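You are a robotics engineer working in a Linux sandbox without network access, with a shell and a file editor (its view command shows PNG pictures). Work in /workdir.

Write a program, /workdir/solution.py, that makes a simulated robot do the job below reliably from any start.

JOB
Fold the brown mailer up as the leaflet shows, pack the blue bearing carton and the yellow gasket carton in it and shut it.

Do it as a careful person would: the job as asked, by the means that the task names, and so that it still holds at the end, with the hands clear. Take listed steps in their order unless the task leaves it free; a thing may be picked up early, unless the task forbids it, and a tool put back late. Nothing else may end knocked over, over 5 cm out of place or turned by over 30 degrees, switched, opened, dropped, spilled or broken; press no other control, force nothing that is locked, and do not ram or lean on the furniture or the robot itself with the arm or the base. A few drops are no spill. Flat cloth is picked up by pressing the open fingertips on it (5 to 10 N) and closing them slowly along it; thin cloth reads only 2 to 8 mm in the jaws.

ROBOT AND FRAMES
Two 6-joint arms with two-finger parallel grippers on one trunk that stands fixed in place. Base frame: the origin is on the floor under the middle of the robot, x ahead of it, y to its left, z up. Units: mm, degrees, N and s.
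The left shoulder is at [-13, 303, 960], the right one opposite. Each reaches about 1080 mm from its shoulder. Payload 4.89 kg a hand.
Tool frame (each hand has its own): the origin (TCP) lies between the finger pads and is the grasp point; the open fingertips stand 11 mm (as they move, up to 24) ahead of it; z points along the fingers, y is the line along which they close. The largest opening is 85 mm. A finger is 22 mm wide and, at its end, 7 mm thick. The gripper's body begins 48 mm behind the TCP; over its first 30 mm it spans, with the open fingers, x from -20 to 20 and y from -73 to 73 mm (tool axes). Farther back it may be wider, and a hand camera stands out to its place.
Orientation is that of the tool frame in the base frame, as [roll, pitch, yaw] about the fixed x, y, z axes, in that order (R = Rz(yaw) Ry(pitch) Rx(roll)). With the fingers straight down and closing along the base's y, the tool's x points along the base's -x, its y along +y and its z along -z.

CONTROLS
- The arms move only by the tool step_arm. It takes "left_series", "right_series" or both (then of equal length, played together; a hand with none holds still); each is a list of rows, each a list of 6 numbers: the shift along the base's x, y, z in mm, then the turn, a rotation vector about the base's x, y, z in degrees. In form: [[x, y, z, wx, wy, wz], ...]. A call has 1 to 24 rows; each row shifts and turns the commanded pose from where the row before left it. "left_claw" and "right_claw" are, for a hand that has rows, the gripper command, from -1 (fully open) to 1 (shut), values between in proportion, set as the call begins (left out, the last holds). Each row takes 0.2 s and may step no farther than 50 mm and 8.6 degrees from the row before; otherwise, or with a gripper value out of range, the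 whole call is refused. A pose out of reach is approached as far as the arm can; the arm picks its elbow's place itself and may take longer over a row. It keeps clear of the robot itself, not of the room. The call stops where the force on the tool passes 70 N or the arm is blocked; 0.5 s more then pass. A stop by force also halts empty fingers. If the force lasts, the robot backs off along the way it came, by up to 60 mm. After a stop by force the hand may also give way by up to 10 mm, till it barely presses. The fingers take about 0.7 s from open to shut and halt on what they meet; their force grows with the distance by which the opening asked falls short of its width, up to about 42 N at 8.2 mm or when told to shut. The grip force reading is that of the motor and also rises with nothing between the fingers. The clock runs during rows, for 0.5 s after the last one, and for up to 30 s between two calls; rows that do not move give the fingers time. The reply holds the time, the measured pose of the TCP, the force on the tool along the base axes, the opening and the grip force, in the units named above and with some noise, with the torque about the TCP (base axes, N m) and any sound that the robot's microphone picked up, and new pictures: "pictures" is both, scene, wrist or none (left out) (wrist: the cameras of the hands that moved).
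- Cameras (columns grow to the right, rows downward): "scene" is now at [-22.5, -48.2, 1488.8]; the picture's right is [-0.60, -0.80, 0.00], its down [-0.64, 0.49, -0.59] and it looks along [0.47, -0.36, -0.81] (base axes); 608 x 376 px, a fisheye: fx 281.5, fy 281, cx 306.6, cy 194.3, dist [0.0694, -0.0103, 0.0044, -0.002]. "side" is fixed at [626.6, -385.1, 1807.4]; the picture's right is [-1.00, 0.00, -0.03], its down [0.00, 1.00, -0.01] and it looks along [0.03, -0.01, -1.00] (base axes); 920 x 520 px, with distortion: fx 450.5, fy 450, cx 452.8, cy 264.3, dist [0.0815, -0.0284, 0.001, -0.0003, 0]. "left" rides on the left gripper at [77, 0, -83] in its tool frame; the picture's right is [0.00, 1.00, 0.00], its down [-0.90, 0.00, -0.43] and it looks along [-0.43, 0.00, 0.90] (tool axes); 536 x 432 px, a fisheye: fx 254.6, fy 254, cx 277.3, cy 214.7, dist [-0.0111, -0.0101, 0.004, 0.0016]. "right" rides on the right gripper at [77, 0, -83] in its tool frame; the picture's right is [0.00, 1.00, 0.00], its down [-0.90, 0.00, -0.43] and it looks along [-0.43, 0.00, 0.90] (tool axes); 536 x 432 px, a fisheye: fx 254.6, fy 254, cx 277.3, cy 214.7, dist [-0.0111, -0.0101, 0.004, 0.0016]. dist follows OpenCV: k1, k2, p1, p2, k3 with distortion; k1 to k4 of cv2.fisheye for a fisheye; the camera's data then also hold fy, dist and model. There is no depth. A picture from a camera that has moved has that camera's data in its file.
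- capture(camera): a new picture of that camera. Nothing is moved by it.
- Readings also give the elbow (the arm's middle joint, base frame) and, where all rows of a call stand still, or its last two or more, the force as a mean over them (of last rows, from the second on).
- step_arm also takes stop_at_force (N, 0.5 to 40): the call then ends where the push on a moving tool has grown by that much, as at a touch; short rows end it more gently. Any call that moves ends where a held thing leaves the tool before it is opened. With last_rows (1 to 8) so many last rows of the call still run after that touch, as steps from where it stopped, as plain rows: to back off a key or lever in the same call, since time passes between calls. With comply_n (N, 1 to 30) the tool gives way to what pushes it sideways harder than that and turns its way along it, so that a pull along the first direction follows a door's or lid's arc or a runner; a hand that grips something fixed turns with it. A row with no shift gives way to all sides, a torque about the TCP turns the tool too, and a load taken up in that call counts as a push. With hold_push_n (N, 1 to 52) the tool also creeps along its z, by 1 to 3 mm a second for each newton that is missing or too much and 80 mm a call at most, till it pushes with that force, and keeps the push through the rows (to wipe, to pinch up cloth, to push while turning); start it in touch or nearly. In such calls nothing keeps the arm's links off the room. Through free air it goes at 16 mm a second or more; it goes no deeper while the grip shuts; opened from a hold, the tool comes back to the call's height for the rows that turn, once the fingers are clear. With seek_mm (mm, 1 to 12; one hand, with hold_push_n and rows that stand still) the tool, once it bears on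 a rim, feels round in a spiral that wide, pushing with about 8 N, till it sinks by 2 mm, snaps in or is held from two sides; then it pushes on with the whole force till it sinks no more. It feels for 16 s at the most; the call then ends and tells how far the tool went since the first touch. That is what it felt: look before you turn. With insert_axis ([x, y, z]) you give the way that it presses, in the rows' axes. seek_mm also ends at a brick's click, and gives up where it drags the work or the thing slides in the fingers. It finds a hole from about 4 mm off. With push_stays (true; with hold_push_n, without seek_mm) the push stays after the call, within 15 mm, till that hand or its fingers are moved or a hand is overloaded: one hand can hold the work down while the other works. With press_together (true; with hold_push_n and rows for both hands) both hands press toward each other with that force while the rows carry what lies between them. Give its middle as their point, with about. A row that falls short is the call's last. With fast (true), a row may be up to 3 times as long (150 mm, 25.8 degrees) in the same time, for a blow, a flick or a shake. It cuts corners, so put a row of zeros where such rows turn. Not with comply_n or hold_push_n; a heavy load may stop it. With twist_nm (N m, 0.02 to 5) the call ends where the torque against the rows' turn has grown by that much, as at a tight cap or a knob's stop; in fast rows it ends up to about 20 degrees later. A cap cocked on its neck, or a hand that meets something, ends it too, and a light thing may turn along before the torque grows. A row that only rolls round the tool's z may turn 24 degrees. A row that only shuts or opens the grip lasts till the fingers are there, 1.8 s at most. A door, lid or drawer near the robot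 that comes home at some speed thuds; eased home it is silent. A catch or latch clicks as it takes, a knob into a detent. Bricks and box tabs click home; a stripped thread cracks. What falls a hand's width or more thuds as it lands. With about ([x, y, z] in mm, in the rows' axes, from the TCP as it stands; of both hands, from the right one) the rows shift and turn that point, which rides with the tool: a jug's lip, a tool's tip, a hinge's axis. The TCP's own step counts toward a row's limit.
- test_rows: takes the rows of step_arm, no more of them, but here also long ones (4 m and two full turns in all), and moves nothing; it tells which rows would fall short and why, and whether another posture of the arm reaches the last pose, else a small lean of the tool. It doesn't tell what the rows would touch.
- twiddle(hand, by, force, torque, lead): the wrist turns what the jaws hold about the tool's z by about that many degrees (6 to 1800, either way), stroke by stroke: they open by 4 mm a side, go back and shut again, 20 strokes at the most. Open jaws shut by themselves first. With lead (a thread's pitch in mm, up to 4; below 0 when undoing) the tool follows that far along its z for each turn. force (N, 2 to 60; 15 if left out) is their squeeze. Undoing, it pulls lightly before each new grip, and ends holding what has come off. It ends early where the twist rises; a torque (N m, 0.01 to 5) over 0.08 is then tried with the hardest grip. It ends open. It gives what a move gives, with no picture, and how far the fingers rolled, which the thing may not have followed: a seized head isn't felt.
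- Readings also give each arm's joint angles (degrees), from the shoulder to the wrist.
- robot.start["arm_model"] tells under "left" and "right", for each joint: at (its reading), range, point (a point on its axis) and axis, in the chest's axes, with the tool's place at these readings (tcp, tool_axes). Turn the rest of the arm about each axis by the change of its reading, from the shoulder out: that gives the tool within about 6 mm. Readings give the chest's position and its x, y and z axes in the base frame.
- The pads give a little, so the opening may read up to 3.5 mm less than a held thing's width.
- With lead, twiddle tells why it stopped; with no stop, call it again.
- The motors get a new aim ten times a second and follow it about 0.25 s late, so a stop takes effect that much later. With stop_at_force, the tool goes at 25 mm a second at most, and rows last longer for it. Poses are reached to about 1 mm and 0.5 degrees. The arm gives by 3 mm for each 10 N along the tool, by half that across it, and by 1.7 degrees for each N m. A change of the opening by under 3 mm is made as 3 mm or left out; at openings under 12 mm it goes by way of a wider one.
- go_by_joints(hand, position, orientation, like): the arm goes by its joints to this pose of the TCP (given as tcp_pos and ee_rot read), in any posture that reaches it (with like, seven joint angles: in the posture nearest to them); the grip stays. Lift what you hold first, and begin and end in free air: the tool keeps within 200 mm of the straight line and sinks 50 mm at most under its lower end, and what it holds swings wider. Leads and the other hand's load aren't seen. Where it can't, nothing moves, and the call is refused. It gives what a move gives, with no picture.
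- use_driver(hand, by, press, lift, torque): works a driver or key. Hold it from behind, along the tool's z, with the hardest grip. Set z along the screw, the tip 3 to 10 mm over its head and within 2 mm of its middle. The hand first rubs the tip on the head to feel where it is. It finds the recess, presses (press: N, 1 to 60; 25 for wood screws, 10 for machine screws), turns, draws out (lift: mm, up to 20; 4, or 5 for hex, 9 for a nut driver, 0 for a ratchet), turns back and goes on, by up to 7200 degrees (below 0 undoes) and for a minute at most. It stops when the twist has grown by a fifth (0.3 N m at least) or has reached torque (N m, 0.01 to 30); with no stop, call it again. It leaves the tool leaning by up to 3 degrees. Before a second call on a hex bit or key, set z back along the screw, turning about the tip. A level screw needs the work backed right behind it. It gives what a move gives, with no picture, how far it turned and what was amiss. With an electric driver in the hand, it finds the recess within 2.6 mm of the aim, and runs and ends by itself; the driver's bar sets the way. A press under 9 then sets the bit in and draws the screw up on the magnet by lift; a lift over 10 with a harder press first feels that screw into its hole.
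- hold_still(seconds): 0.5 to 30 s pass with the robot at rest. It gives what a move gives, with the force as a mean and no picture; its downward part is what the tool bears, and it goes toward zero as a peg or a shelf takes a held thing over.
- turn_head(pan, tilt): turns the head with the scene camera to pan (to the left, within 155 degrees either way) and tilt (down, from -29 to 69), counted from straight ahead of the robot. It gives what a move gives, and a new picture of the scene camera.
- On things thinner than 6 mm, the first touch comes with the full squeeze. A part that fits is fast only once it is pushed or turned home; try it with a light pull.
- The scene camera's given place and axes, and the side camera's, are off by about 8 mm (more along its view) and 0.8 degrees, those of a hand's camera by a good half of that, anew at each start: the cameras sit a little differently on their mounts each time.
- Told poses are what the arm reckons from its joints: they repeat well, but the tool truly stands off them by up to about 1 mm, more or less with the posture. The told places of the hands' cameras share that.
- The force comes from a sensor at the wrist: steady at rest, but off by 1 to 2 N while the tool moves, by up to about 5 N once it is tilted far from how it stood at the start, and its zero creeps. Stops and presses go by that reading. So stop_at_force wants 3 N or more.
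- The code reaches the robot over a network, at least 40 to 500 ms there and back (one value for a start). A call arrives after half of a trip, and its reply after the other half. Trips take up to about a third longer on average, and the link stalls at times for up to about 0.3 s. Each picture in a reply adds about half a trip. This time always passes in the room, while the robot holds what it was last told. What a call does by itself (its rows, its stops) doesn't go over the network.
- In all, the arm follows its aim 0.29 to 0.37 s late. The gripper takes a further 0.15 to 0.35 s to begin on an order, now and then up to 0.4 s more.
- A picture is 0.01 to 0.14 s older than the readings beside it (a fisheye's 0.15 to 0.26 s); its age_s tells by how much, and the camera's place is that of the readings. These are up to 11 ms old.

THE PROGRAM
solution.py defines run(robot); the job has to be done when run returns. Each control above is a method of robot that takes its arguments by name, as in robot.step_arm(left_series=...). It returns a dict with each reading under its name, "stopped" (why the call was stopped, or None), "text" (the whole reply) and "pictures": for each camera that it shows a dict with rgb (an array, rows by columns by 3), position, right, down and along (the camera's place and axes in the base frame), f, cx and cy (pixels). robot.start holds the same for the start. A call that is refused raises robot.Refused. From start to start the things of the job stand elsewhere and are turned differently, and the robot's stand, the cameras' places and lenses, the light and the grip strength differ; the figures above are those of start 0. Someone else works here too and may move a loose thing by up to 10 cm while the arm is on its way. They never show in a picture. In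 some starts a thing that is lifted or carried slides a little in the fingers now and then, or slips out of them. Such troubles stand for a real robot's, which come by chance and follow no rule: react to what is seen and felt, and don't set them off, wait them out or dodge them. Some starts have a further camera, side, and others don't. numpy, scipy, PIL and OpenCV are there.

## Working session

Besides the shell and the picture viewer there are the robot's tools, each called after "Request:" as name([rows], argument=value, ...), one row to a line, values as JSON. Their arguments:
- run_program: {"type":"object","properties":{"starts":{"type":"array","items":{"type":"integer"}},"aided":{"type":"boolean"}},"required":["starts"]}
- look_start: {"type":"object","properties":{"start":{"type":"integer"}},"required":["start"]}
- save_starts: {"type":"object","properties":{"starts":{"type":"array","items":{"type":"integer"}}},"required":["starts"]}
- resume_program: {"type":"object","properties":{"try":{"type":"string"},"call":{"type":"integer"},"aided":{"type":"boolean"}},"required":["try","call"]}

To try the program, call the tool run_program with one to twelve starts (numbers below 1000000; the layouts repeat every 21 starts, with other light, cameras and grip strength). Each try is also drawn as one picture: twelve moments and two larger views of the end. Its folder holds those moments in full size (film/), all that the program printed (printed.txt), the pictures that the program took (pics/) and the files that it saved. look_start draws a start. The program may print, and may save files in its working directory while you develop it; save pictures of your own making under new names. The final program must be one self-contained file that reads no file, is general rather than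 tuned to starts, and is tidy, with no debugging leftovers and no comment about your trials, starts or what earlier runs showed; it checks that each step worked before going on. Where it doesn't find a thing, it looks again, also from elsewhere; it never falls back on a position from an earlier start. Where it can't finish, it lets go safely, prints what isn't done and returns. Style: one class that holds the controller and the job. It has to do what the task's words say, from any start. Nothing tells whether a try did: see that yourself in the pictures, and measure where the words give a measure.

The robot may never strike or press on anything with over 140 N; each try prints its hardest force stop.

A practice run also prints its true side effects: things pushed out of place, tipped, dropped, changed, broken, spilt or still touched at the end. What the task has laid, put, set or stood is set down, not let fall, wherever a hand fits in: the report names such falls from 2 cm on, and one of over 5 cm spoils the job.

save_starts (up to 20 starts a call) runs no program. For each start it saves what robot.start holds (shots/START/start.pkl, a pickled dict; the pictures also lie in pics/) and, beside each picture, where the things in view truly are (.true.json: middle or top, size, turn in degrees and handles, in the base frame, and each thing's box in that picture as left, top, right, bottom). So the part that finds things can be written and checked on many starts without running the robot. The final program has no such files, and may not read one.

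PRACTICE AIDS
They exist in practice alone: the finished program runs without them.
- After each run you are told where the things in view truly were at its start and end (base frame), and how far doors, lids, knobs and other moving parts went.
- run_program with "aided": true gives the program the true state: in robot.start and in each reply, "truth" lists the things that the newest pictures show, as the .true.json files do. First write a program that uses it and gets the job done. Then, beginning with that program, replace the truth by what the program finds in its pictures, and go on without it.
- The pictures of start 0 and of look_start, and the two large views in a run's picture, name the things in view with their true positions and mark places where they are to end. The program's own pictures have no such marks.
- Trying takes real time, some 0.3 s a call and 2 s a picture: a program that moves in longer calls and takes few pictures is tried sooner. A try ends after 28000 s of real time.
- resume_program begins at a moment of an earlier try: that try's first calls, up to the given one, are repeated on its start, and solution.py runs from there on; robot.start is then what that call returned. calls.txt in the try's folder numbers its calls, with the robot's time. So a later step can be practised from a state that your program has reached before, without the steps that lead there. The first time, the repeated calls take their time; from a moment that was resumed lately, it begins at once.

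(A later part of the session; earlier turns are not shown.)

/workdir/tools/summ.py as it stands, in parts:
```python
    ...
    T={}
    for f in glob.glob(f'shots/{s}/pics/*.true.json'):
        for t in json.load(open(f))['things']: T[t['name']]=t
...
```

View /workdir/tmp/a.png

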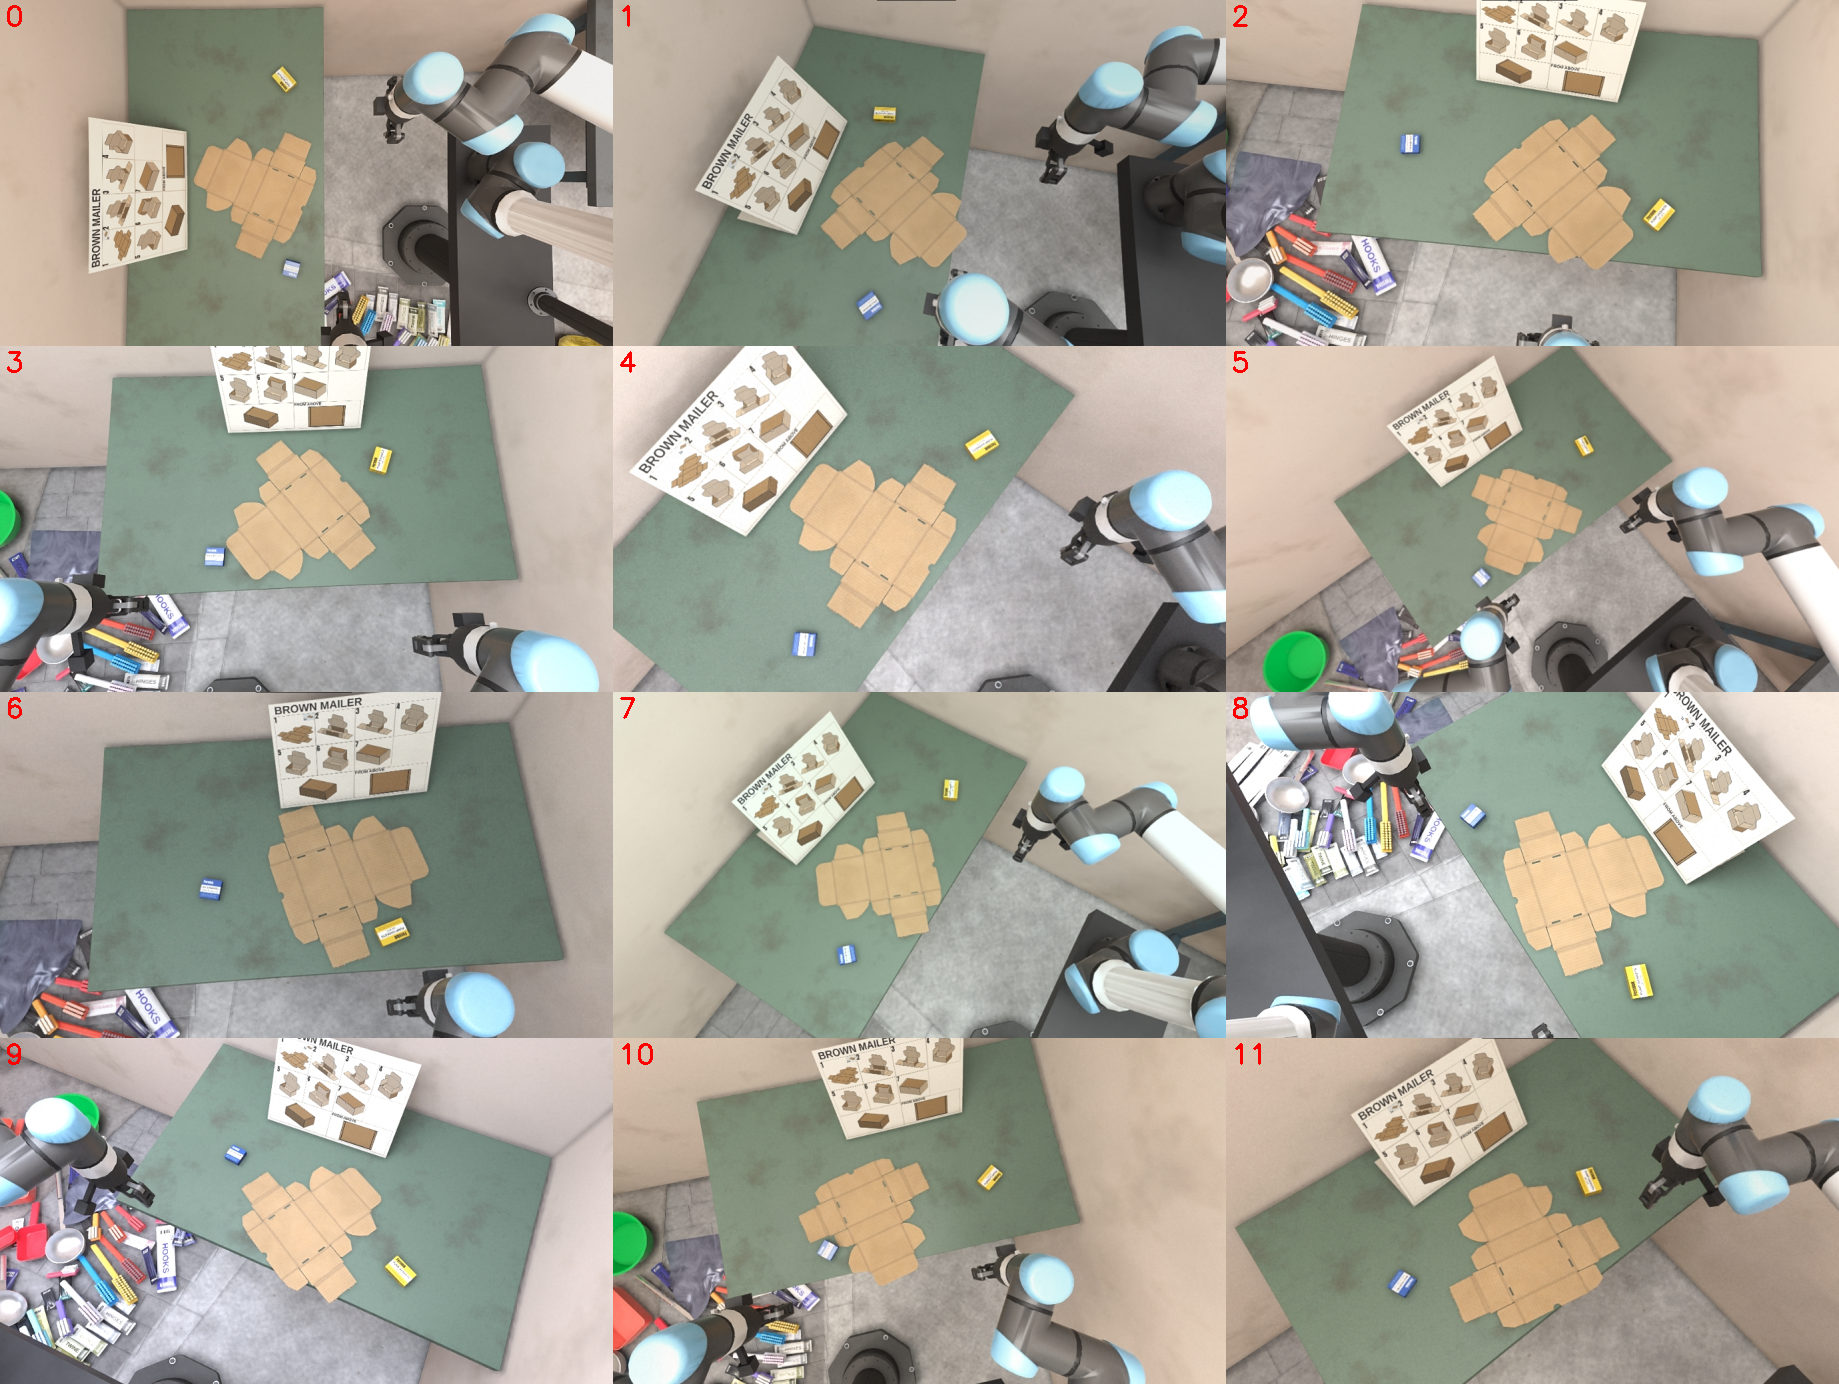

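View /workdir/tmp/b.png

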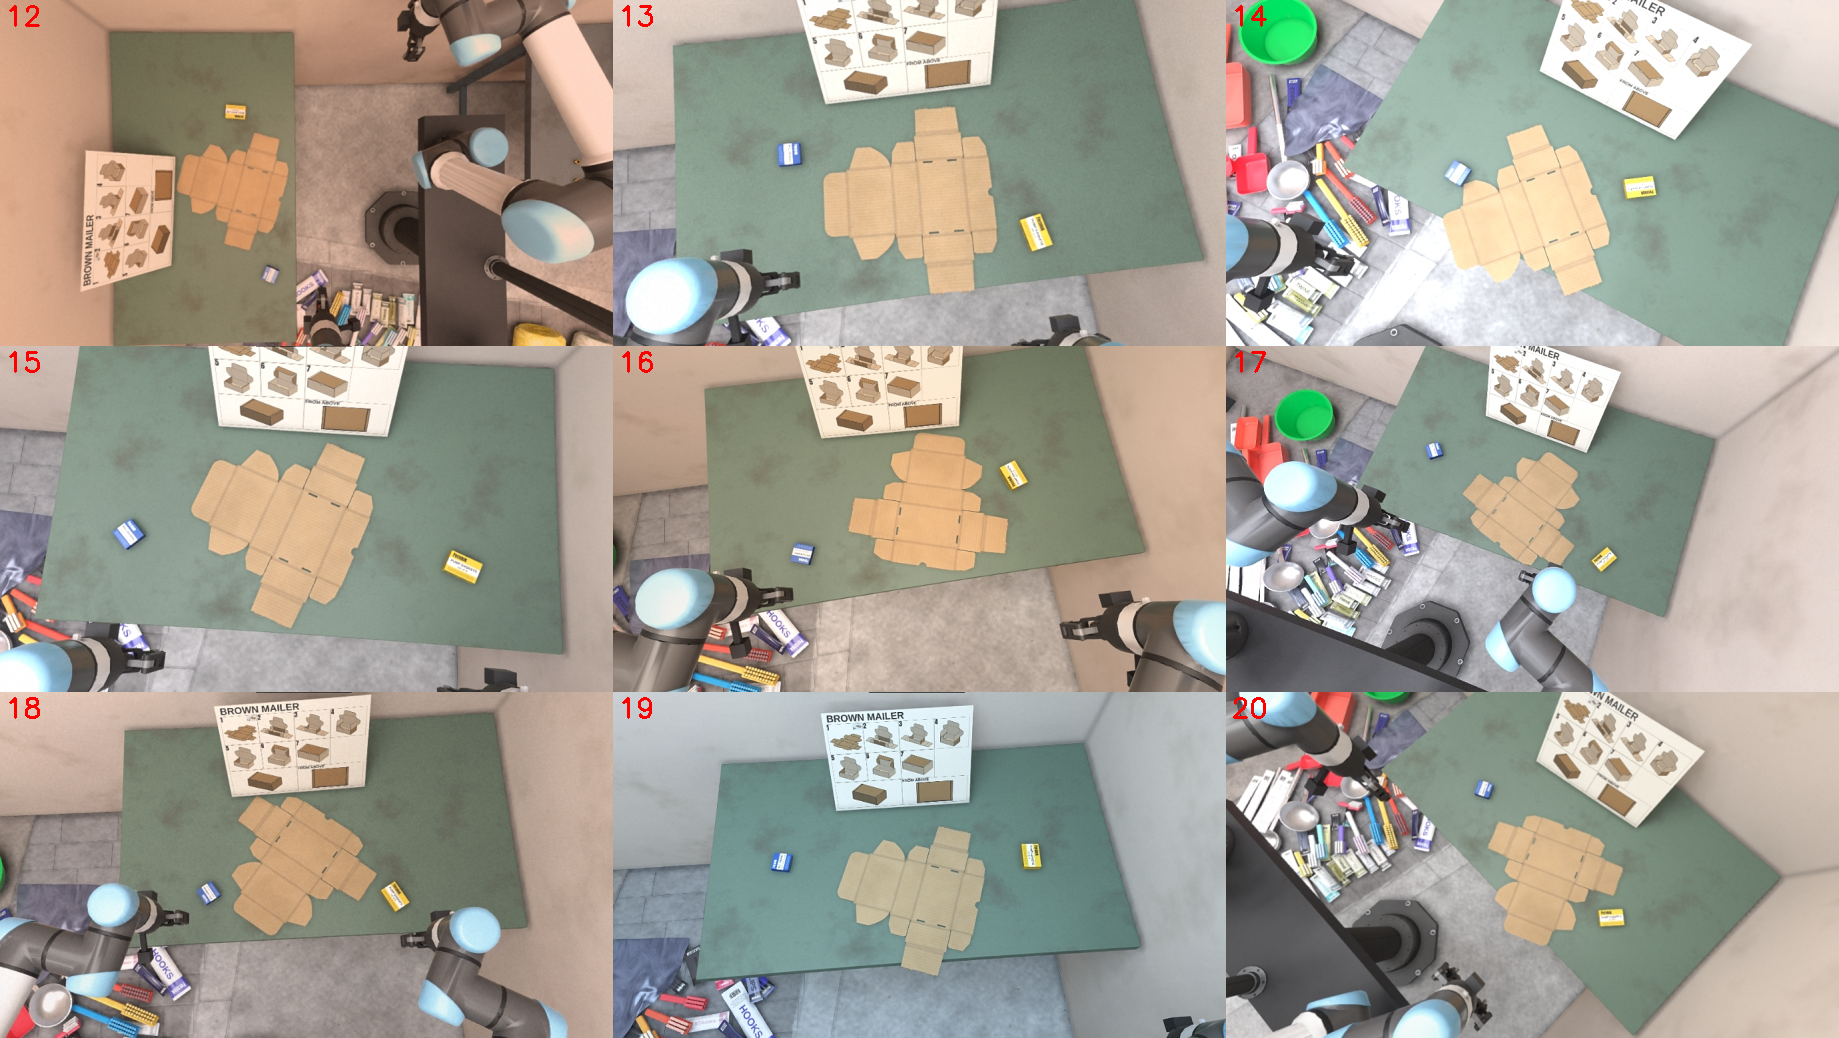

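```bash
cd /workdir; cat > tools/lib0.py <<'E'
import numpy as np, cv2, json, pickle, time
from scipy.spatial.transform import Rotation as Rot
np.set_printoptions(precision=1, suppress=True, linewidth=200)
def unit(v):
    v=np.asarray(v,float); return v/np.linalg.norm(v)
def frame(z,x=None,y=None):
    z=unit(z)
    if x is not None:
        x=unit(np.asarray(x,float)-np.dot(x,z)*z); y=np.cross(z,x)
    else:
        y=unit(np.asarray(y,float)-np.dot(y,z)*z); x=np.cross(y,z)
    return np.column_stack([x,y,z])
def rot(ax,deg): return Rot.from_rotvec(unit(ax)*np.radians(deg)).as_matrix()
class X:
    def __init__(s,robot):
        s.r=robot; s.last=robot.start; s.cmd={}; s.T={}; s.n=0
        for h in('left','right'): s.cmd[h]=s.pose(h)
        s.note(robot.start)
    def note(s,o):
        s.last=o
        t=o.get('truth')
        if t:
            if isinstance(t,dict): t=t.get('things',t)
            for k in t: s.T[k['name']]=k
        return o
    def pose(s,h):
        return np.array(s.last[h+'_tcp_pos'],float),Rot.from_euler('xyz',s.last[h+'_ee_rot'],degrees=True).as_matrix()
    def rows(s,h,way,mm,deg):
        p,R=s.cmd[h]; out=[]
        for q,Q in way:
            q=p if q is None else np.asarray(q,float); Q=R if Q is None else Q
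            w=Rot.from_matrix(Q@R.T).as_rotvec(degrees=True)
            n=int(max(1,np.ceil(np.linalg.norm(q-p)/mm),np.ceil(np.linalg.norm(w)/deg)))
            out+=[list((q-p)/n)+list(w/n)]*n; p,R=q,Q
        return out,(p,R)
    def go(s,left=None,right=None,mm=45,deg=8,lc=None,rc=None,wait=0,pics=None,**kw):
        ser={};end={}
        for h,w,c in(('left',left,lc),('right',right,rc)):
            if w is None and c is not None: w=[(None,None)]
            if w is not None:
                if isinstance(w,tuple): w=[w]
                ser[h],end[h]=s.rows(h,w,mm,deg)
        n=max(len(v) for v in ser.values())+wait
        for h in ser: ser[h]=ser[h]+[[0.]*6]*(n-len(ser[h]))
        for i in range(0,n,24):
            a={h+'_series':[[float(x) for x in r] for r in ser[h][i:i+24]] for h in ser}
            if lc is not None: a['left_claw']=lc
            if rc is not None: a['right_claw']=rc
            if pics and i+24>=n: a['pictures']=pics
            o=s.note(s.r.step_arm(**a,**kw))
            if o['stopped']:
                print('  STOP',o['stopped'])
                for h in ser: s.cmd[h]=s.pose(h)
                return o
        for h in ser: s.cmd[h]=end[h]
        return o
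    def cap(s,c): return s.note(s.r.capture(camera=c))
    def st(s,tag=''):
        o=s.last
        print(tag,'t',o['clock'],*[f"| {h[0]} {np.array(o[h+'_tcp_pos'])} F{np.array(o[h+'_force'])} op {o[h+'_opening']}" for h in('left','right')])
    def ang(s,tag=''):
        m=s.T.get('brown mailer',{})
        print(tag,'M',m.get('centre'),m.get('yaw'),m.get('tilt'),{''.join(w[0] for w in k.split()[2:]):t['now'] for k,t in s.T.items() if 'now' in t})
E
cat > tmp/e.py <<'E'
def run(robot):
    x=X(robot)
    print(robot.start.keys()); print(robot.start.get('truth'))
    D=frame([0,0,-1],x=[-1,0,0])
    # leaflet
    R=frame([1,0,-0.15],x=[0,0,-1])
    print(robot.test_rows(right_series=[[300,200,0,0,-50,0]])['text'])
    R=rot([0,1,0],-40)@D
    for p in ([860,-200,1050],[860,-330,1050],[860,-450,1050],[860,-330,950]):
        o=x.go(right=(p,R),pics='wrist'); x.st()
    print(o['text'])
    R=rot([0,1,0],25.5)@D
    for p in ([720,-325,900],[850,-370,900],[700,-420,850],[780,-200,850]):
        o=x.go(right=(p,R),pics='wrist'); x.st()
    x.go(right=([600,-600,1000],D))
    o=x.cap('side'); print(o['text']); print(o.get('truth'))
E
cat tools/lib0.py tmp/e.py > solution.py
```

```text
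(no output)
```

Request:
run_program(starts=[0], aided=true)

```text
start 0: the program ran to its end; ended at 20 s after 11 calls; force stops 0; side effects: none; picture: runs/003_start0/film.png
truly, at the start (base frame, mm): brown mailer middle [771.0, -325.0, 741.0], turned -114.0 degrees; blue bearing carton middle [706.0, -68.0, 749.0], turned -15.0 degrees; brown mailer inside top [774.0, -327.0, 743.0], turned -114.0 degrees; yellow gasket carton middle [729.0, -735.0, 750.0], turned -49.0 degrees; brown mailer left front ear middle [738.0, -185.0, 741.0], turned to -0.0 degrees (shut 90.0, open 0.0); brown mailer right front ear middle [645.0, -396.0, 741.0], turned to -0.0 degrees (shut 90.0, open 0.0); brown mailer right inner wall middle [692.0, -503.0, 741.0], turned to 0.0 degrees (shut 90.0, open 0.0); brown mailer right wall top middle [706.0, -472.0, 741.0], turned to 0.0 degrees (shut 90.0, open 0.0); brown mailer front wall middle [690.0, -290.0, 741.0], turned to 0.0 degrees (shut 90.0, open 0.0); brown mailer right outer wall middle [720.0, -440.0, 741.0], turned to -0.0 degrees (shut 90.0, open 0.0); brown mailer left wall top middle [835.0, -179.0, 741.0], turned to 0.0 degrees (shut 90.0, open 0.0); brown mailer left inner wall middle [849.0, -148.0, 741.0], turned to 0.0 degrees (shut 90.0, open 0.0); brown mailer left outer wall middle [821.0, -211.0, 741.0], turned to -0.0 degrees (shut 90.0, open 0.0)
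truly, at the end (base frame, mm): brown mailer middle [771.0, -325.0, 741.0], turned -114.0 degrees; blue bearing carton middle [706.0, -68.0, 749.0], turned -15.0 degrees; brown mailer inside top [774.0, -327.0, 743.0], turned -114.0 degrees; yellow gasket carton middle [729.0, -735.0, 750.0], turned -49.0 degrees; brown mailer right inner wall middle [692.0, -503.0, 741.0], turned to 0.0 degrees (shut 90.0, open 0.0); brown mailer right wall top middle [706.0, -472.0, 741.0], turned to 0.0 degrees (shut 90.0, open 0.0); brown mailer right outer wall middle [720.0, -440.0, 741.0], turned to -0.0 degrees (shut 90.0, open 0.0); brown mailer right front ear middle [645.0, -396.0, 741.0], turned to -0.0 degrees (shut 90.0, open 0.0); brown mailer right back ear middle [804.0, -465.0, 741.0], turned to 0.0 degrees (shut 90.0, open 0.0); brown mailer left front ear middle [738.0, -185.0, 741.0], turned to -0.0 degrees (shut 90.0, open 0.0); brown mailer right lid wing middle [888.0, -492.0, 741.0], turned to 0.0 degrees (shut 90.0, open 0.0); brown mailer front wall middle [690.0, -290.0, 741.0], turned to 0.0 degrees (shut 90.0, open 0.0); brown mailer back wall middle [851.0, -361.0, 741.0], turned to -0.0 degrees (shut 90.0, open 0.0); brown mailer left wall top middle [835.0, -179.0, 741.0], turned to 0.0 degrees (shut 90.0, open 0.0); brown mailer left inner wall middle [849.0, -148.0, 741.0], turned to 0.0 degrees (shut 90.0, open 0.0); brown mailer left outer wall middle [821.0, -211.0, 741.0], turned to -0.0 degrees (shut 90.0, open 0.0)
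truly, parts that move: brown mailer left front ear turns from 90 (shut) to 0 (open) degrees: -0 at the start, -0 to -0 on the way, -0 at the end; brown mailer right front ear turns from 90 (shut) to 0 (open) degrees: -0 at the start, -0 to -0 on the way, -0 at the end; brown mailer right inner wall turns from 90 (shut) to 0 (open) degrees: 0 at the start, 0 to 0 on the way, 0 at the end; brown mailer right wall top turns from 90 (shut) to 0 (open) degrees: 0 at the start, 0 to 0 on the way, 0 at the end; brown mailer front wall turns from 90 (shut) to 0 (open) degrees: 0 at the start, 0 to 0 on the way, 0 at the end; brown mailer right outer wall turns from 90 (shut) to 0 (open) degrees: -0 at the start, -0 to -0 on the way, -0 at the end; brown mailer left wall top turns from 90 (shut) to 0 (open) degrees: 0 at the start, 0 to 0 on the way, 0 at the end; brown mailer left inner wall turns from 90 (shut) to 0 (open) degrees: 0 at the start, 0 to 0 on the way, 0 at the end
mailer right inner wall', 'centre': [692.0, -503.0, 741.0], 'handles': [[683.0, -524.0, 741.0]], 'moves': 'turns', 'axis': [-0.92, 0.4, 0.0], 'pivot': [705.0, -475.0, 741.0], 'now': 0.0, 'shut_open': [90.0, 0.0]}, {'name': 'brown mailer right wall top', 'centre': [706.0, -472.0, 741.0], 'moves': 'turns', 'axis': [-0.92, 0.4, 0.0], 'pivot': [708.0, -468.0, 741.0], 'now': 0.0, 'shut_open': [90.0, 0.0]}, {'name': 'brown mailer right outer wall', 'centre': [720.0, -440.0, 741.0], 'moves': 'turns', 'axis': [-0.92, 0.4, 0.0], 'pivot': [733.0, -411.0, 741.0], 'now': -0.0, 'shut_open': [90.0, 0.0]}, {'name': 'brown mailer right front ear', 'centre': [645.0, -396.0, 741.0], 'handles': [[641.0, -415.0, 741.0]], 'moves': 'turns', 'axis': [-0.92, 0.4, 0.0], 'pivot': [653.0, -372.0, 741.0], 'now': -0.0, 'shut_open':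 [90.0, 0.0]}, {'name': 'brown mailer right back ear', 'centre': [804.0, -465.0, 741.0], 'handles': [[792.0, -482.0, 741.0]], 'moves': 'turns', 'axis': [-0.92, 0.4, 0.0], 'pivot': [816.0, -443.0, 741.0], 'now': 0.0, 'shut_open': [90.0, 0.0]}, {'name': 'brown mailer left front ear', 'centre': [738.0, -185.0, 741.0], 'handles': [[749.0, -169.0, 741.0]], 'moves': 'turns', 'axis': [0.92, -0.4, 0.0], 'pivot': [726.0, -207.0, 741.0], 'now': -0.0, 'shut_open': [90.0, 0.0]}, {'name': 'brown mailer right lid wing', 'centre': [888.0, -492.0, 741.0], 'handles': [[889.0, -517.0, 741.0]], 'moves': 'turns', 'axis': [-0.92, 0.4, 0.0], 'pivot': [896.0, -470.0, 741.0], 'now': 0.0, 'shut_open': [90.0, 0.0]}, {'name': 'brown mailer front wall', 'centre': [690.0, -290.0, 741.0], 'moves': 'turns', 'axis': [0.4, 0.92, 0.0], 'pivot': [719.0, -303.0, 741.0], 'now': 0.0, 'shut_open': [90.0, 0.0]}, {'name': 'brown mailer back wall', 'centre': [851.0, -361.0, 741.0], 'moves': 'turns', 'axis': [-0.4, -0.92, 0.0], 'pivot': [822.0, -348.0, 741.0], 'now': -0.0, 'shut_open': [90.0, 0.0]}, {'name': 'brown mailer left wall top', 'centre': [835.0, -179.0, 741.0], 'moves': 'turns', 'axis': [0.92, -0.4, 0.0], 'pivot': [834.0, -182.0, 741.0], 'now': 0.0, 'shut_open': [90.0, 0.0]}, {'name': 'brown mailer left inner wall', 'centre': [849.0, -148.0, 741.0], 'handles': [[858.0, -126.0, 741.0]], 'moves': 'turns', 'axis': [0.92, -0.4, 0.0], 'pivot': [836.0, -176.0, 741.0], 'now': 0.0, 'shut_open': [90.0, 0.0]}, {'name': 'brown mailer left outer wall', 'centre': [821.0, -211.0, 741.0], 'moves': 'turns', 'axis': [0.92, -0.4, 0.0], 'pivot': [808.0, -240.0, 741.0], 'now': -0.0, 'shut_open': [90.0, 0.0]}]
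```

```bash
cd /workdir; ls -R runs | head -60; cat runs/003_start0/calls.txt; cut -c1-260 runs/003_start0/printed.txt | head -60; python3 -c "
import cv2,glob,numpy as np
f=sorted(glob.glob('runs/003_start0/pics/*right.png'));print(f)
ims=[cv2.imread(k) for k in f][-8:]
cv2.imwrite('tmp/a.png',np.vstack([np.hstack(ims[:4]),np.hstack(ims[4:8])]))"
```

```text
runs:
003_start0

runs/003_start0:
calls.txt
film
film.png
pics
printed.txt
solution.py

runs/003_start0/film:
00_0s.png
01_0s.png
02_5s.png
03_5s.png
04_5s.png
05_11s.png
06_11s.png
07_16s.png
08_16s.png
09_16s.png
10_20s.png
11_20s.png

runs/003_start0/pics:
000_left.json
000_left.png
000_right.json
000_right.png
000_scene.json
000_scene.png
000_side.json
000_side.png
002_right.json
002_right.png
003_right.json
003_right.png
005_right.json
005_right.png
006_right.json
006_right.png
007_right.json
007_right.png
009_right.json
009_right.png
010_right.json
010_right.png
011_right.json
011_right.png
014_side.json
014_side.png
1 0.1 s test_rows
2 3.5 s step_arm
3 5.0 s step_arm
4 6.5 s step_arm
5 8.1 s step_arm
6 10.8 s step_arm
7 12.5 s step_arm
8 14.2 s step_arm
9 16.3 s step_arm
10 19.3 s step_arm
11 19.4 s capture
dict_keys(['stopped', 'text', 'clock', 'left_tcp_pos', 'left_ee_rot', 'left_force', 'left_wrist_torque', 'left_opening', 'left_gripper_force', 'left_joint angles', 'left_elbow', 'right_tcp_pos', 'right_ee_rot', 'right_force', 'right_wrist_torque', 'right_openi
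[{'name': 'brown mailer', 'centre': [771.0, -325.0, 741.0], 'size': [186.0, 113.0, 3.0], 'yaw': -114.0, 'tilt': 0, 'foot_top_z': [740.0, 743.0]}, {'name': 'blue bearing carton', 'centre': [706.0, -68.0, 749.0], 'size': [52.0, 52.0, 18.0], 'yaw': -15.0, 'tilt':
every row is in reach
 t 3.5 | l [ 558.9  -46.2 1060.3] F[ 0.3  0.  -0.4] op 85.2 | r [ 860.3 -200.  1049.6] F[ 2.1 -2.2 -1.5] op 85.2
 t 5.0 | l [ 558.8  -46.6 1060.3] F[ 0.7  0.3 -0.1] op 85.2 | r [ 860.2 -330.2 1050.4] F[ 1.8 -2.2 -1.3] op 85.2
 t 6.5 | l [ 558.8  -46.6 1060.3] F[ 0.8  0.  -0.6] op 85.2 | r [ 860.2 -450.7 1050.3] F[ 2.1 -1.9 -1.5] op 85.2
 t 8.1 | l [ 558.9  -46.  1060.2] F[ 0.   0.7 -0.5] op 85.2 | r [ 860.3 -329.7  950.1] F[ 2.5 -2.6 -1.7] op 85.2
clock: 8.1
left_tcp_pos: [558.9, -46.0, 1060.2]
left_ee_rot: [180.0, 0.0, 180.0]
left_force: [0.0, 0.7, -0.5]
left_wrist_torque: [-0.08, 0.0, 0.0]
left_opening: 85.2
left_gripper_force: 0.1
left_joint angles: [31.8, 25.0, 0.0, 71.3, 96.3, 90.0, 31.8]
left_elbow: [209.1, 318.9, 1345.0]
right_tcp_pos: [860.3, -329.7, 950.1]
right_ee_rot: [179.9, 40.1, 179.9]
right_force: [2.5, -2.6, -1.7]
right_wrist_torque: [0.29, 0.07, 0.26]
right_opening: 85.2
right_gripper_force: 0.0
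right_joint angles: [-3.9, 35.4, 0.0, 91.4, 166.9, 87.4, -3.0]
right_elbow: [306.0, -429.8, 1306.0]
right joints allow a turn about the tool's z of: [170.0, -170.0]
chest position: [0.1, 0.2, 960.1]
chest axes: [[1.0, 0.0001, -0.0001], [-0.0001, 1.0, -0.0001], [0.0001, 0.0001, 1.0]]
head pan, tilt: [-37.2, 53.7]
 t 10.8 | l [ 558.8  -46.3 1060.2] F[ 0.4  0.7 -0.6] op 85.2 | r [ 720.  -324.7  900. ] F[-0.5  1.1  0.7] op 85.2
 t 12.5 | l [ 558.8  -46.5 1060.3] F[0.  0.8 0. ] op 85.2 | r [ 848.9 -369.5  900.2] F[-0.3  1.2  0.4] op 85.2
 t 14.2 | l [ 558.7  -46.7 1060.2] F[-0.1 -0.3  0. ] op 85.2 | r [ 699.6 -419.5  849.4] F[-1.   1.4  0.1] op 85.2
 t 16.3 | l [ 558.7  -45.9 1060.1] F[ 0.4  0.3 -0.8] op 85.2 | r [ 779.4 -199.3  849.3] F[-0.5  0.7  0.8] op 85.2
taken
[{'name': 'brown mailer', 'centre': [771.0, -325.0, 741.0], 'size': [186.0, 113.0, 3.0], 'yaw': -114.0, 'tilt': 0, 'foot_top_z': [740.0, 743.0]}, {'name': 'blue bearing carton', 'centre': [706.0, -68.0, 749.0], 'size': [52.0, 52.0, 18.0], 'yaw': -15.0, 'tilt':
['runs/003_start0/pics/000_right.png', 'runs/003_start0/pics/002_right.png', 'runs/003_start0/pics/003_right.png', 'runs/003_start0/pics/005_right.png', 'runs/003_start0/pics/006_right.png', 'runs/003_start0/pics/007_right.png', 'runs/003_start0/pics/009_right.png', 'runs/003_start0/pics/010_right.png', 'runs/003_start0/pics/011_right.png']
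```

View /workdir/tmp/a.png

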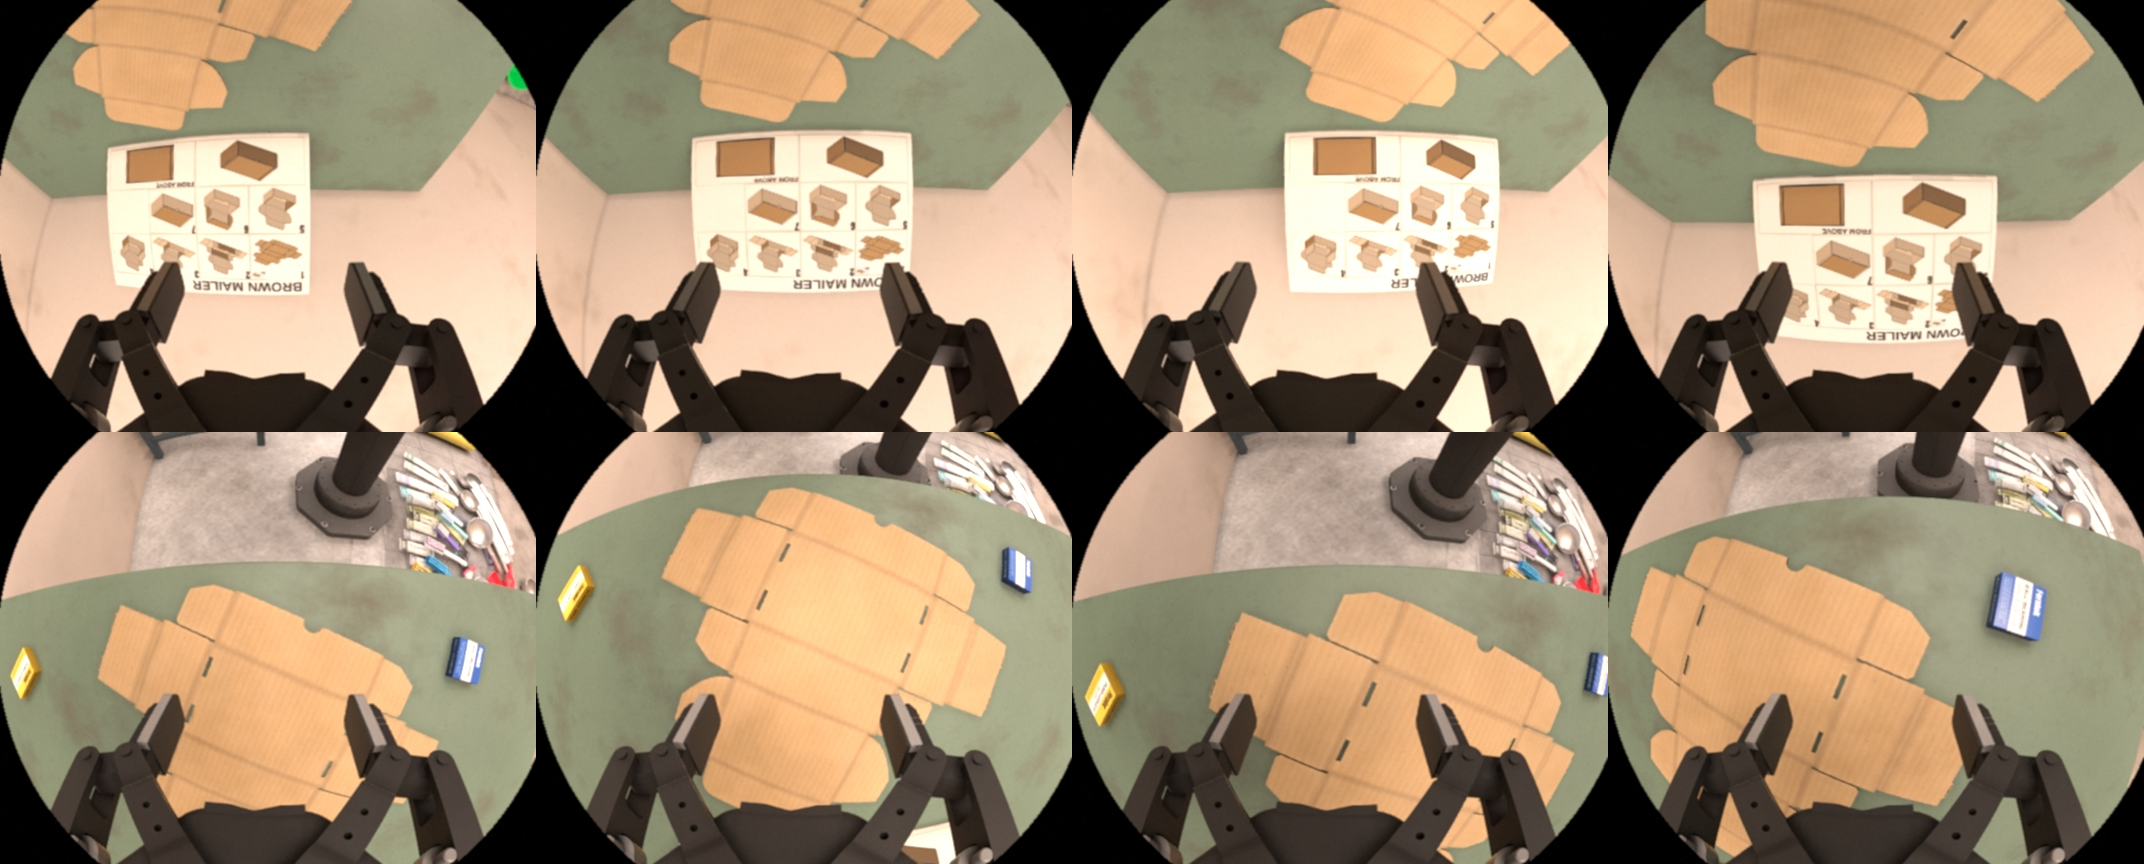

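```bash
cd /workdir; cat > tools/cam.py <<'E'
import numpy as np, cv2, json, pickle, glob
def project(c,P):
    P=np.asarray(P,float); d=P-np.asarray(c['position'])
    x,y,z=d@np.asarray(c['right']),d@np.asarray(c['down']),d@np.asarray(c['along'])
    k=c.get('dist',[0]*5)
    if c.get('model')=='fisheye':
        r=np.hypot(x,y)+1e-9; t=np.arctan2(r,z); t2=t*t
        s=t*(1+t2*(k[0]+t2*(k[1]+t2*(k[2]+t2*k[3]))))/r; u,v=x*s,y*s
    else:
        a,b=x/z,y/z; r2=a*a+b*b; g=1+r2*(k[0]+r2*(k[1]+r2*k[4]))
        u=a*g+2*k[2]*a*b+k[3]*(r2+2*a*a); v=b*g+k[2]*(r2+2*b*b)+2*k[3]*a*b
    return np.stack([c['cx']+c['f']*u,c['cy']+c.get('fy',c['f'])*v],-1)
def load(png):
    c=json.load(open(png[:-4]+'.json')); c['bgr']=cv2.imread(png); return c
def rectify(c,o,ex,ey,xr,yr,res):
    xs=np.arange(xr[0],xr[1],res); ys=np.arange(yr[1],yr[0],-res)
    P=np.asarray(o,float)+xs[None,:,None]*np.asarray(ex)+ys[:,None,None]*np.asarray(ey)
    uv=project(c,P).astype(np.float32)
    return cv2.remap(c['bgr'],uv[...,0],uv[...,1],cv2.INTER_CUBIC)
E
cat > tmp/g.py <<'E'
import sys; sys.path.insert(0,'tools')
from cam import *
# mean local coordinates from truth
acc={}
for s in range(40):
    T={}
    for f in glob.glob(f'shots/{s}/pics/*.true.json'):
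        for t in json.load(open(f))['things']: T[t['name']]=t
    m=T['brown mailer']; a=np.radians(m['yaw']); ex=np.array([np.cos(a),np.sin(a),0]); ey=np.array([-ex[1],ex[0],0])
    L=lambda p:np.array([(np.array(p)-m['centre'])@ex,(np.array(p)-m['centre'])@ey])
    for k,t in T.items():
        if 'pivot' in t:
            acc.setdefault(k,[]).append(np.r_[L(t['pivot']),L(t['centre']),L(t['handles'][0]) if 'handles' in t else [0,0],t['shut_open']])
        if 'inside' in k: acc.setdefault(k,[]).append(np.r_[L(t['top']),t['size']])
for k,v in sorted(acc.items()): print(k,len(v),np.mean(v,0).round(1))
c=load('runs/003_start0/pics/009_right.png'); a=np.radians(-113.6); ex=np.array([np.cos(a),np.sin(a),0]); ey=np.array([-ex[1],ex[0],0])
im=rectify(c,[771,-325,743],ex,ey,(-240,240),(-140,310),1/3)
for x in range(-240,241,20):
    cv2.line(im,((x+240)*3,0),((x+240)*3,12),(0,0,255),1); cv2.putText(im,str(x),((x+240)*3-12,25),0,.4,(0,0,255))
for y in range(-140,311,20):
    cv2.line(im,(0,(310-y)*3),(12,(310-y)*3),(0,0,255),1); cv2.putText(im,str(y),(14,(310-y)*3+4),0,.4,(0,0,255))
cv2.imwrite('tmp/a.png',im)
im=cv2.imread('shots/6/pics/000_side.png')[0:180,395:670]
im2=cv2.imread('shots/4/pics/000_side.png')[0:290,20:360]
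cv2.imwrite('tmp/b.png',cv2.resize(cv2.warpAffine(im2,cv2.getRotationMatrix2D((170,145),-48,1),(340,290)),None,fx=4,fy=4,interpolation=cv2.INTER_CUBIC))
E
python3 tmp/g.py
```

```text
brown mailer back wall 12 [-0.1 56.5 -0.1 88.3  0.   0.  90.   0. ]
brown mailer front wall 21 [  0.1 -56.5   0.  -87.9   0.    0.   90.    0. ]
brown mailer inside 40 [-1.00e-01  4.00e+00  1.42e+02  8.60e+01]
brown mailer left back ear 17 [ -89.8   88.7 -114.9   86.6 -134.4   82.7   90.     0. ]
brown mailer left front ear 23 [ -90.   -88.8 -115.1  -86.7 -134.3  -82.7   90.     0. ]
brown mailer left inner wall 29 [-1.631e+02 -0.000e+00 -1.941e+02 -1.000e-01 -2.174e+02 -1.000e-01
  9.000e+01  0.000e+00]
brown mailer left lid wing 16 [ -81.9  172.7 -105.1  174.7 -128.   186.2   90.     0. ]
brown mailer left outer wall 25 [-9.33e+01 -1.00e-01 -1.25e+02  1.00e-01  0.00e+00  0.00e+00  9.00e+01
  0.00e+00]
brown mailer left wall top 28 [-1.564e+02  0.000e+00 -1.599e+02 -1.000e-01  0.000e+00  0.000e+00
  9.000e+01  0.000e+00]
brown mailer lid 15 [1.000e-01 1.193e+02 2.000e-01 1.744e+02 0.000e+00 0.000e+00 9.000e+01
 0.000e+00]
brown mailer right back ear 16 [ 89.8  88.8 114.8  86.8 134.3  82.9  90.    0. ]
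brown mailer right front ear 18 [ 90.  -88.6 115.  -86.3 134.3 -82.4  90.    0. ]
brown mailer right inner wall 20 [ 1.629e+02 -1.000e-01  1.941e+02 -2.000e-01  2.174e+02 -1.000e-01
  9.000e+01  0.000e+00]
brown mailer right lid wing 18 [ 81.9 172.9 105.4 174.8 128.  186.3  90.    0. ]
brown mailer right outer wall 18 [ 93.2  -0.  124.8  -0.    0.    0.   90.    0. ]
brown mailer right wall top 19 [156.3   0.  159.8   0.    0.    0.   90.    0. ]
brown mailer tuck flap 15 [2.000e-01 2.290e+02 3.000e-01 2.571e+02 1.000e-01 2.772e+02 9.000e+01
 0.000e+00]
```

View /workdir/tmp/a.png

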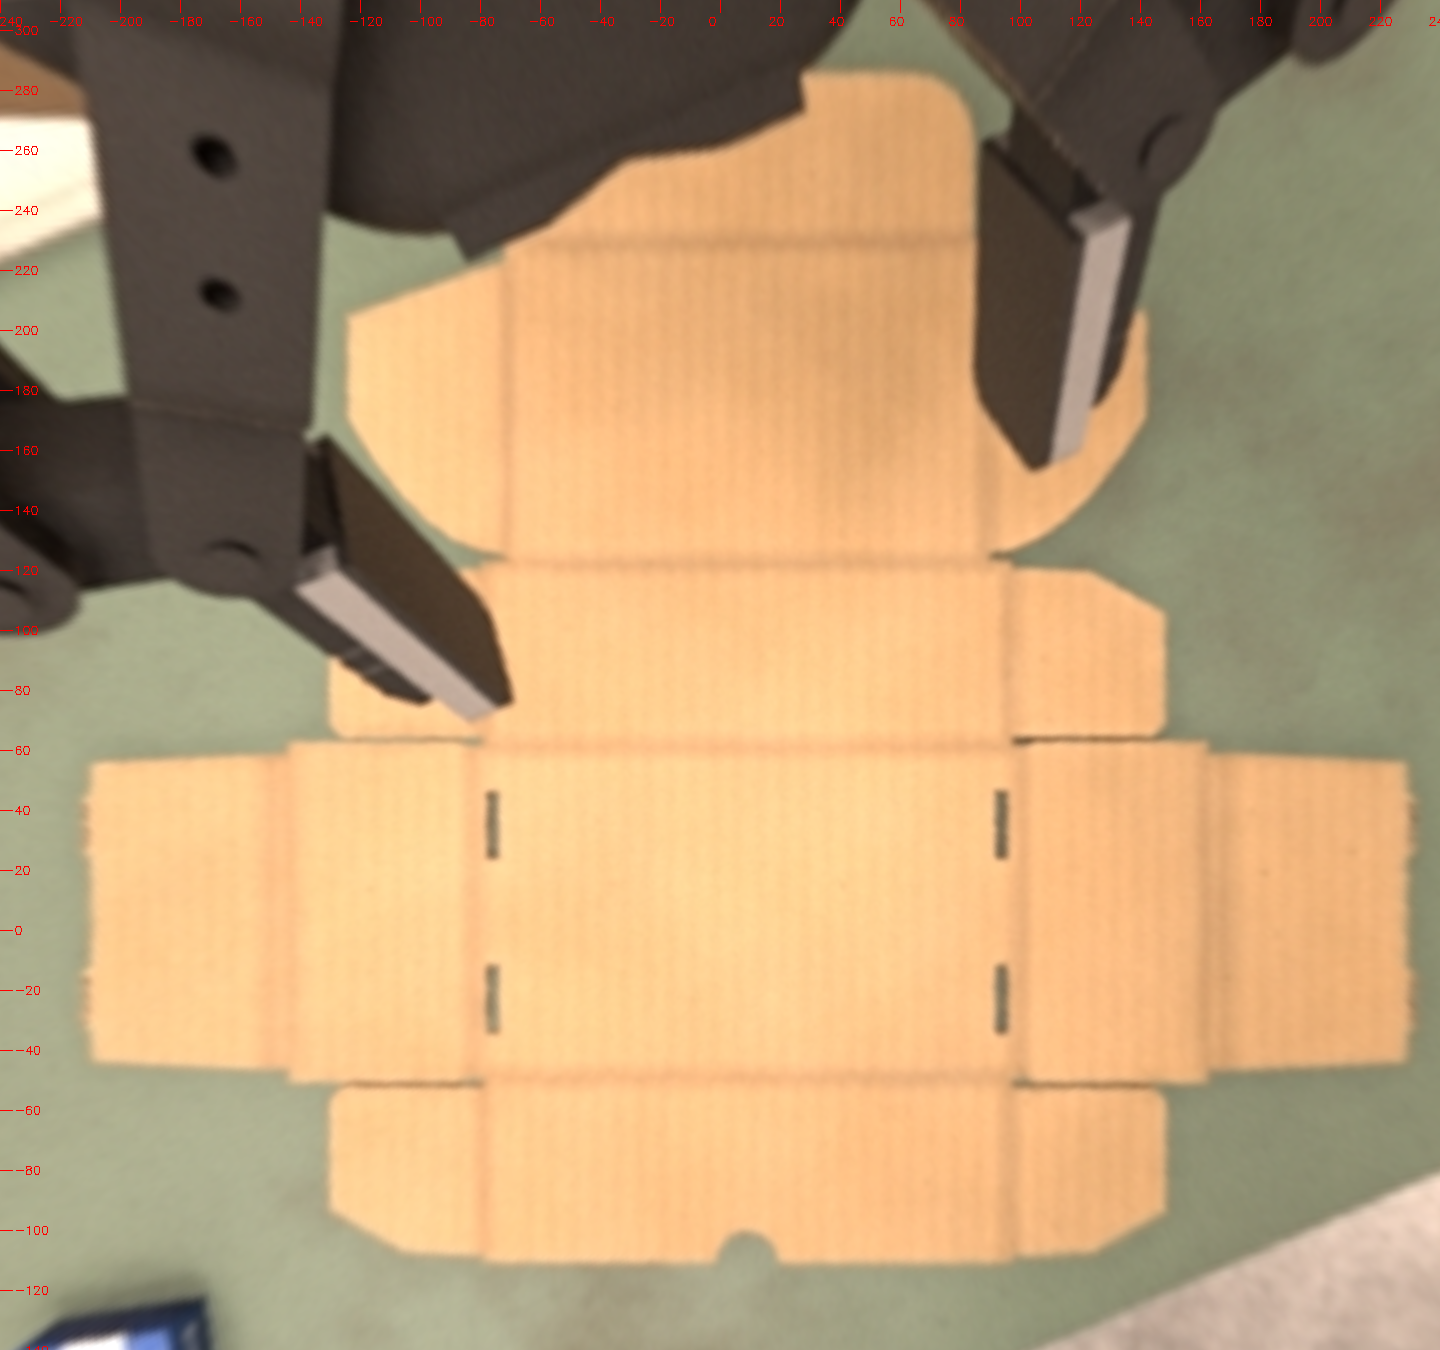

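View /workdir/tmp/b.png

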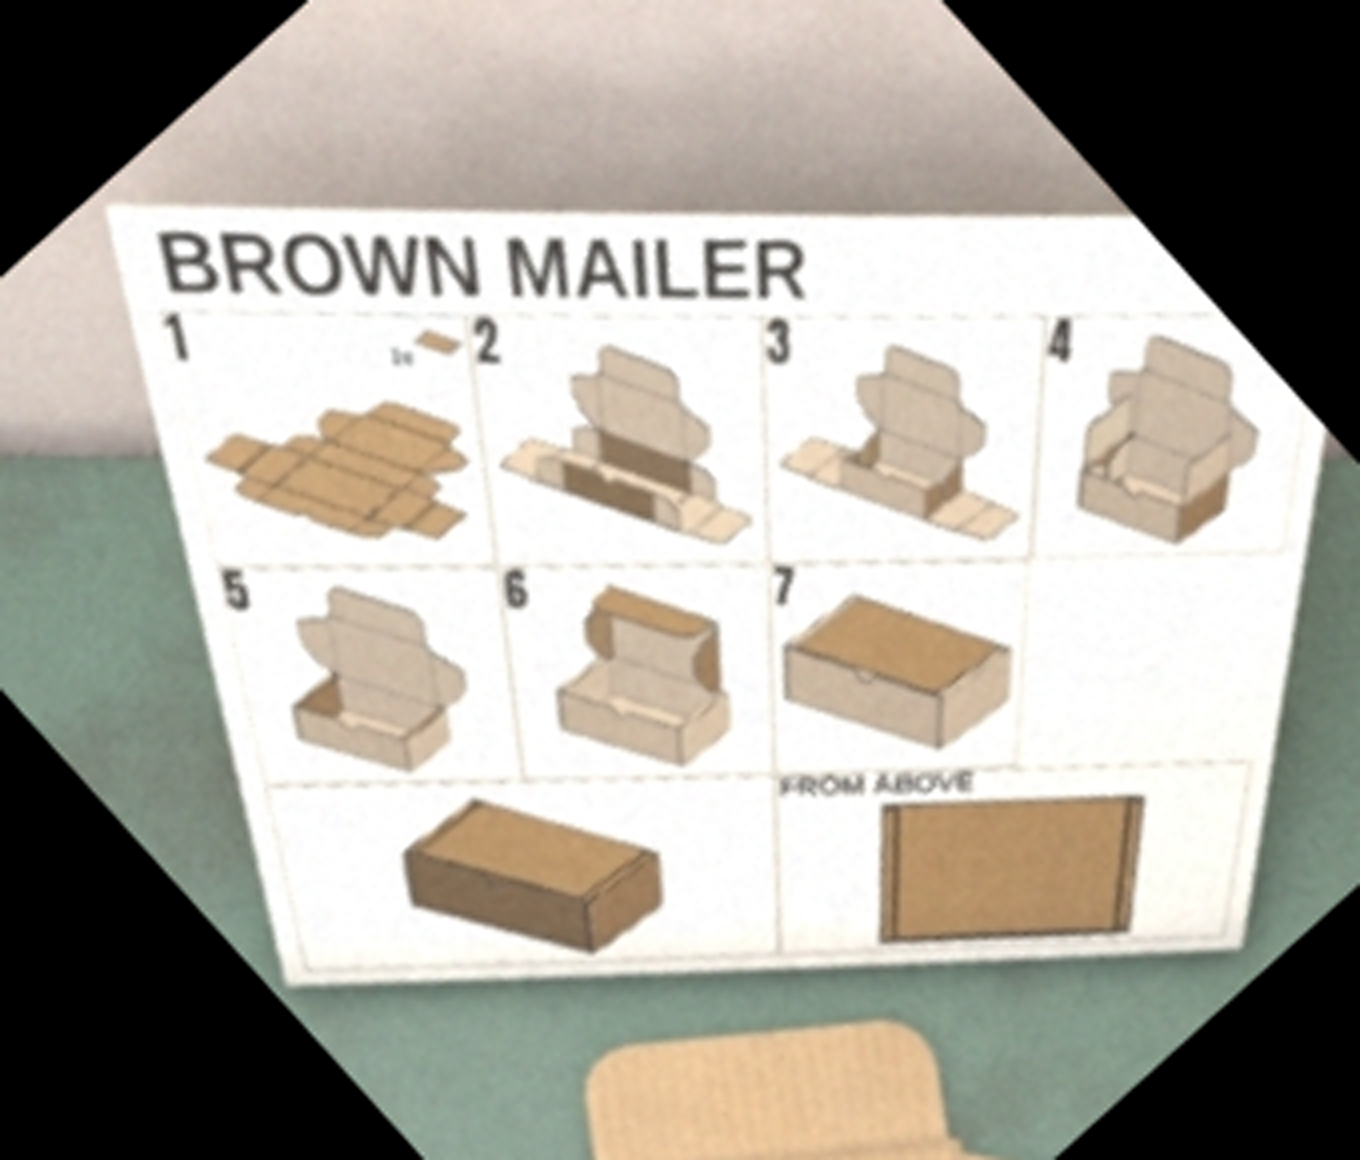

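```bash
cd /workdir; cat > tmp/g.py <<'E'
import sys; sys.path.insert(0,'tools')
from cam import *
ims=[]
for s in range(21):
    c=load(f'shots/{s}/pics/000_side.png')
    im=rectify(c,[0,0,740],[0,-1,0],[1,0,0],(-500,1150),(450,1400),3.6)
    for y in range(-1000,501,500): 
        u=int((500-y)/3.6); cv2.line(im,(u,0),(u,im.shape[0]),(0,0,255),1)
    for x in (600,1100):
        v=int((1400-x)/3.6); cv2.line(im,(0,v),(im.shape[1],v),(0,0,255),1)
    cv2.putText(im,str(s),(5,25),0,0.9,(0,0,255),2)
    ims.append(im)
ims+=[ims[0]*0]*3
cv2.imwrite('tmp/a.png',np.vstack([np.hstack(ims[i:i+4]) for i in range(0,24,4)]))
E
python3 tmp/g.py
```

```text
(no output)
```

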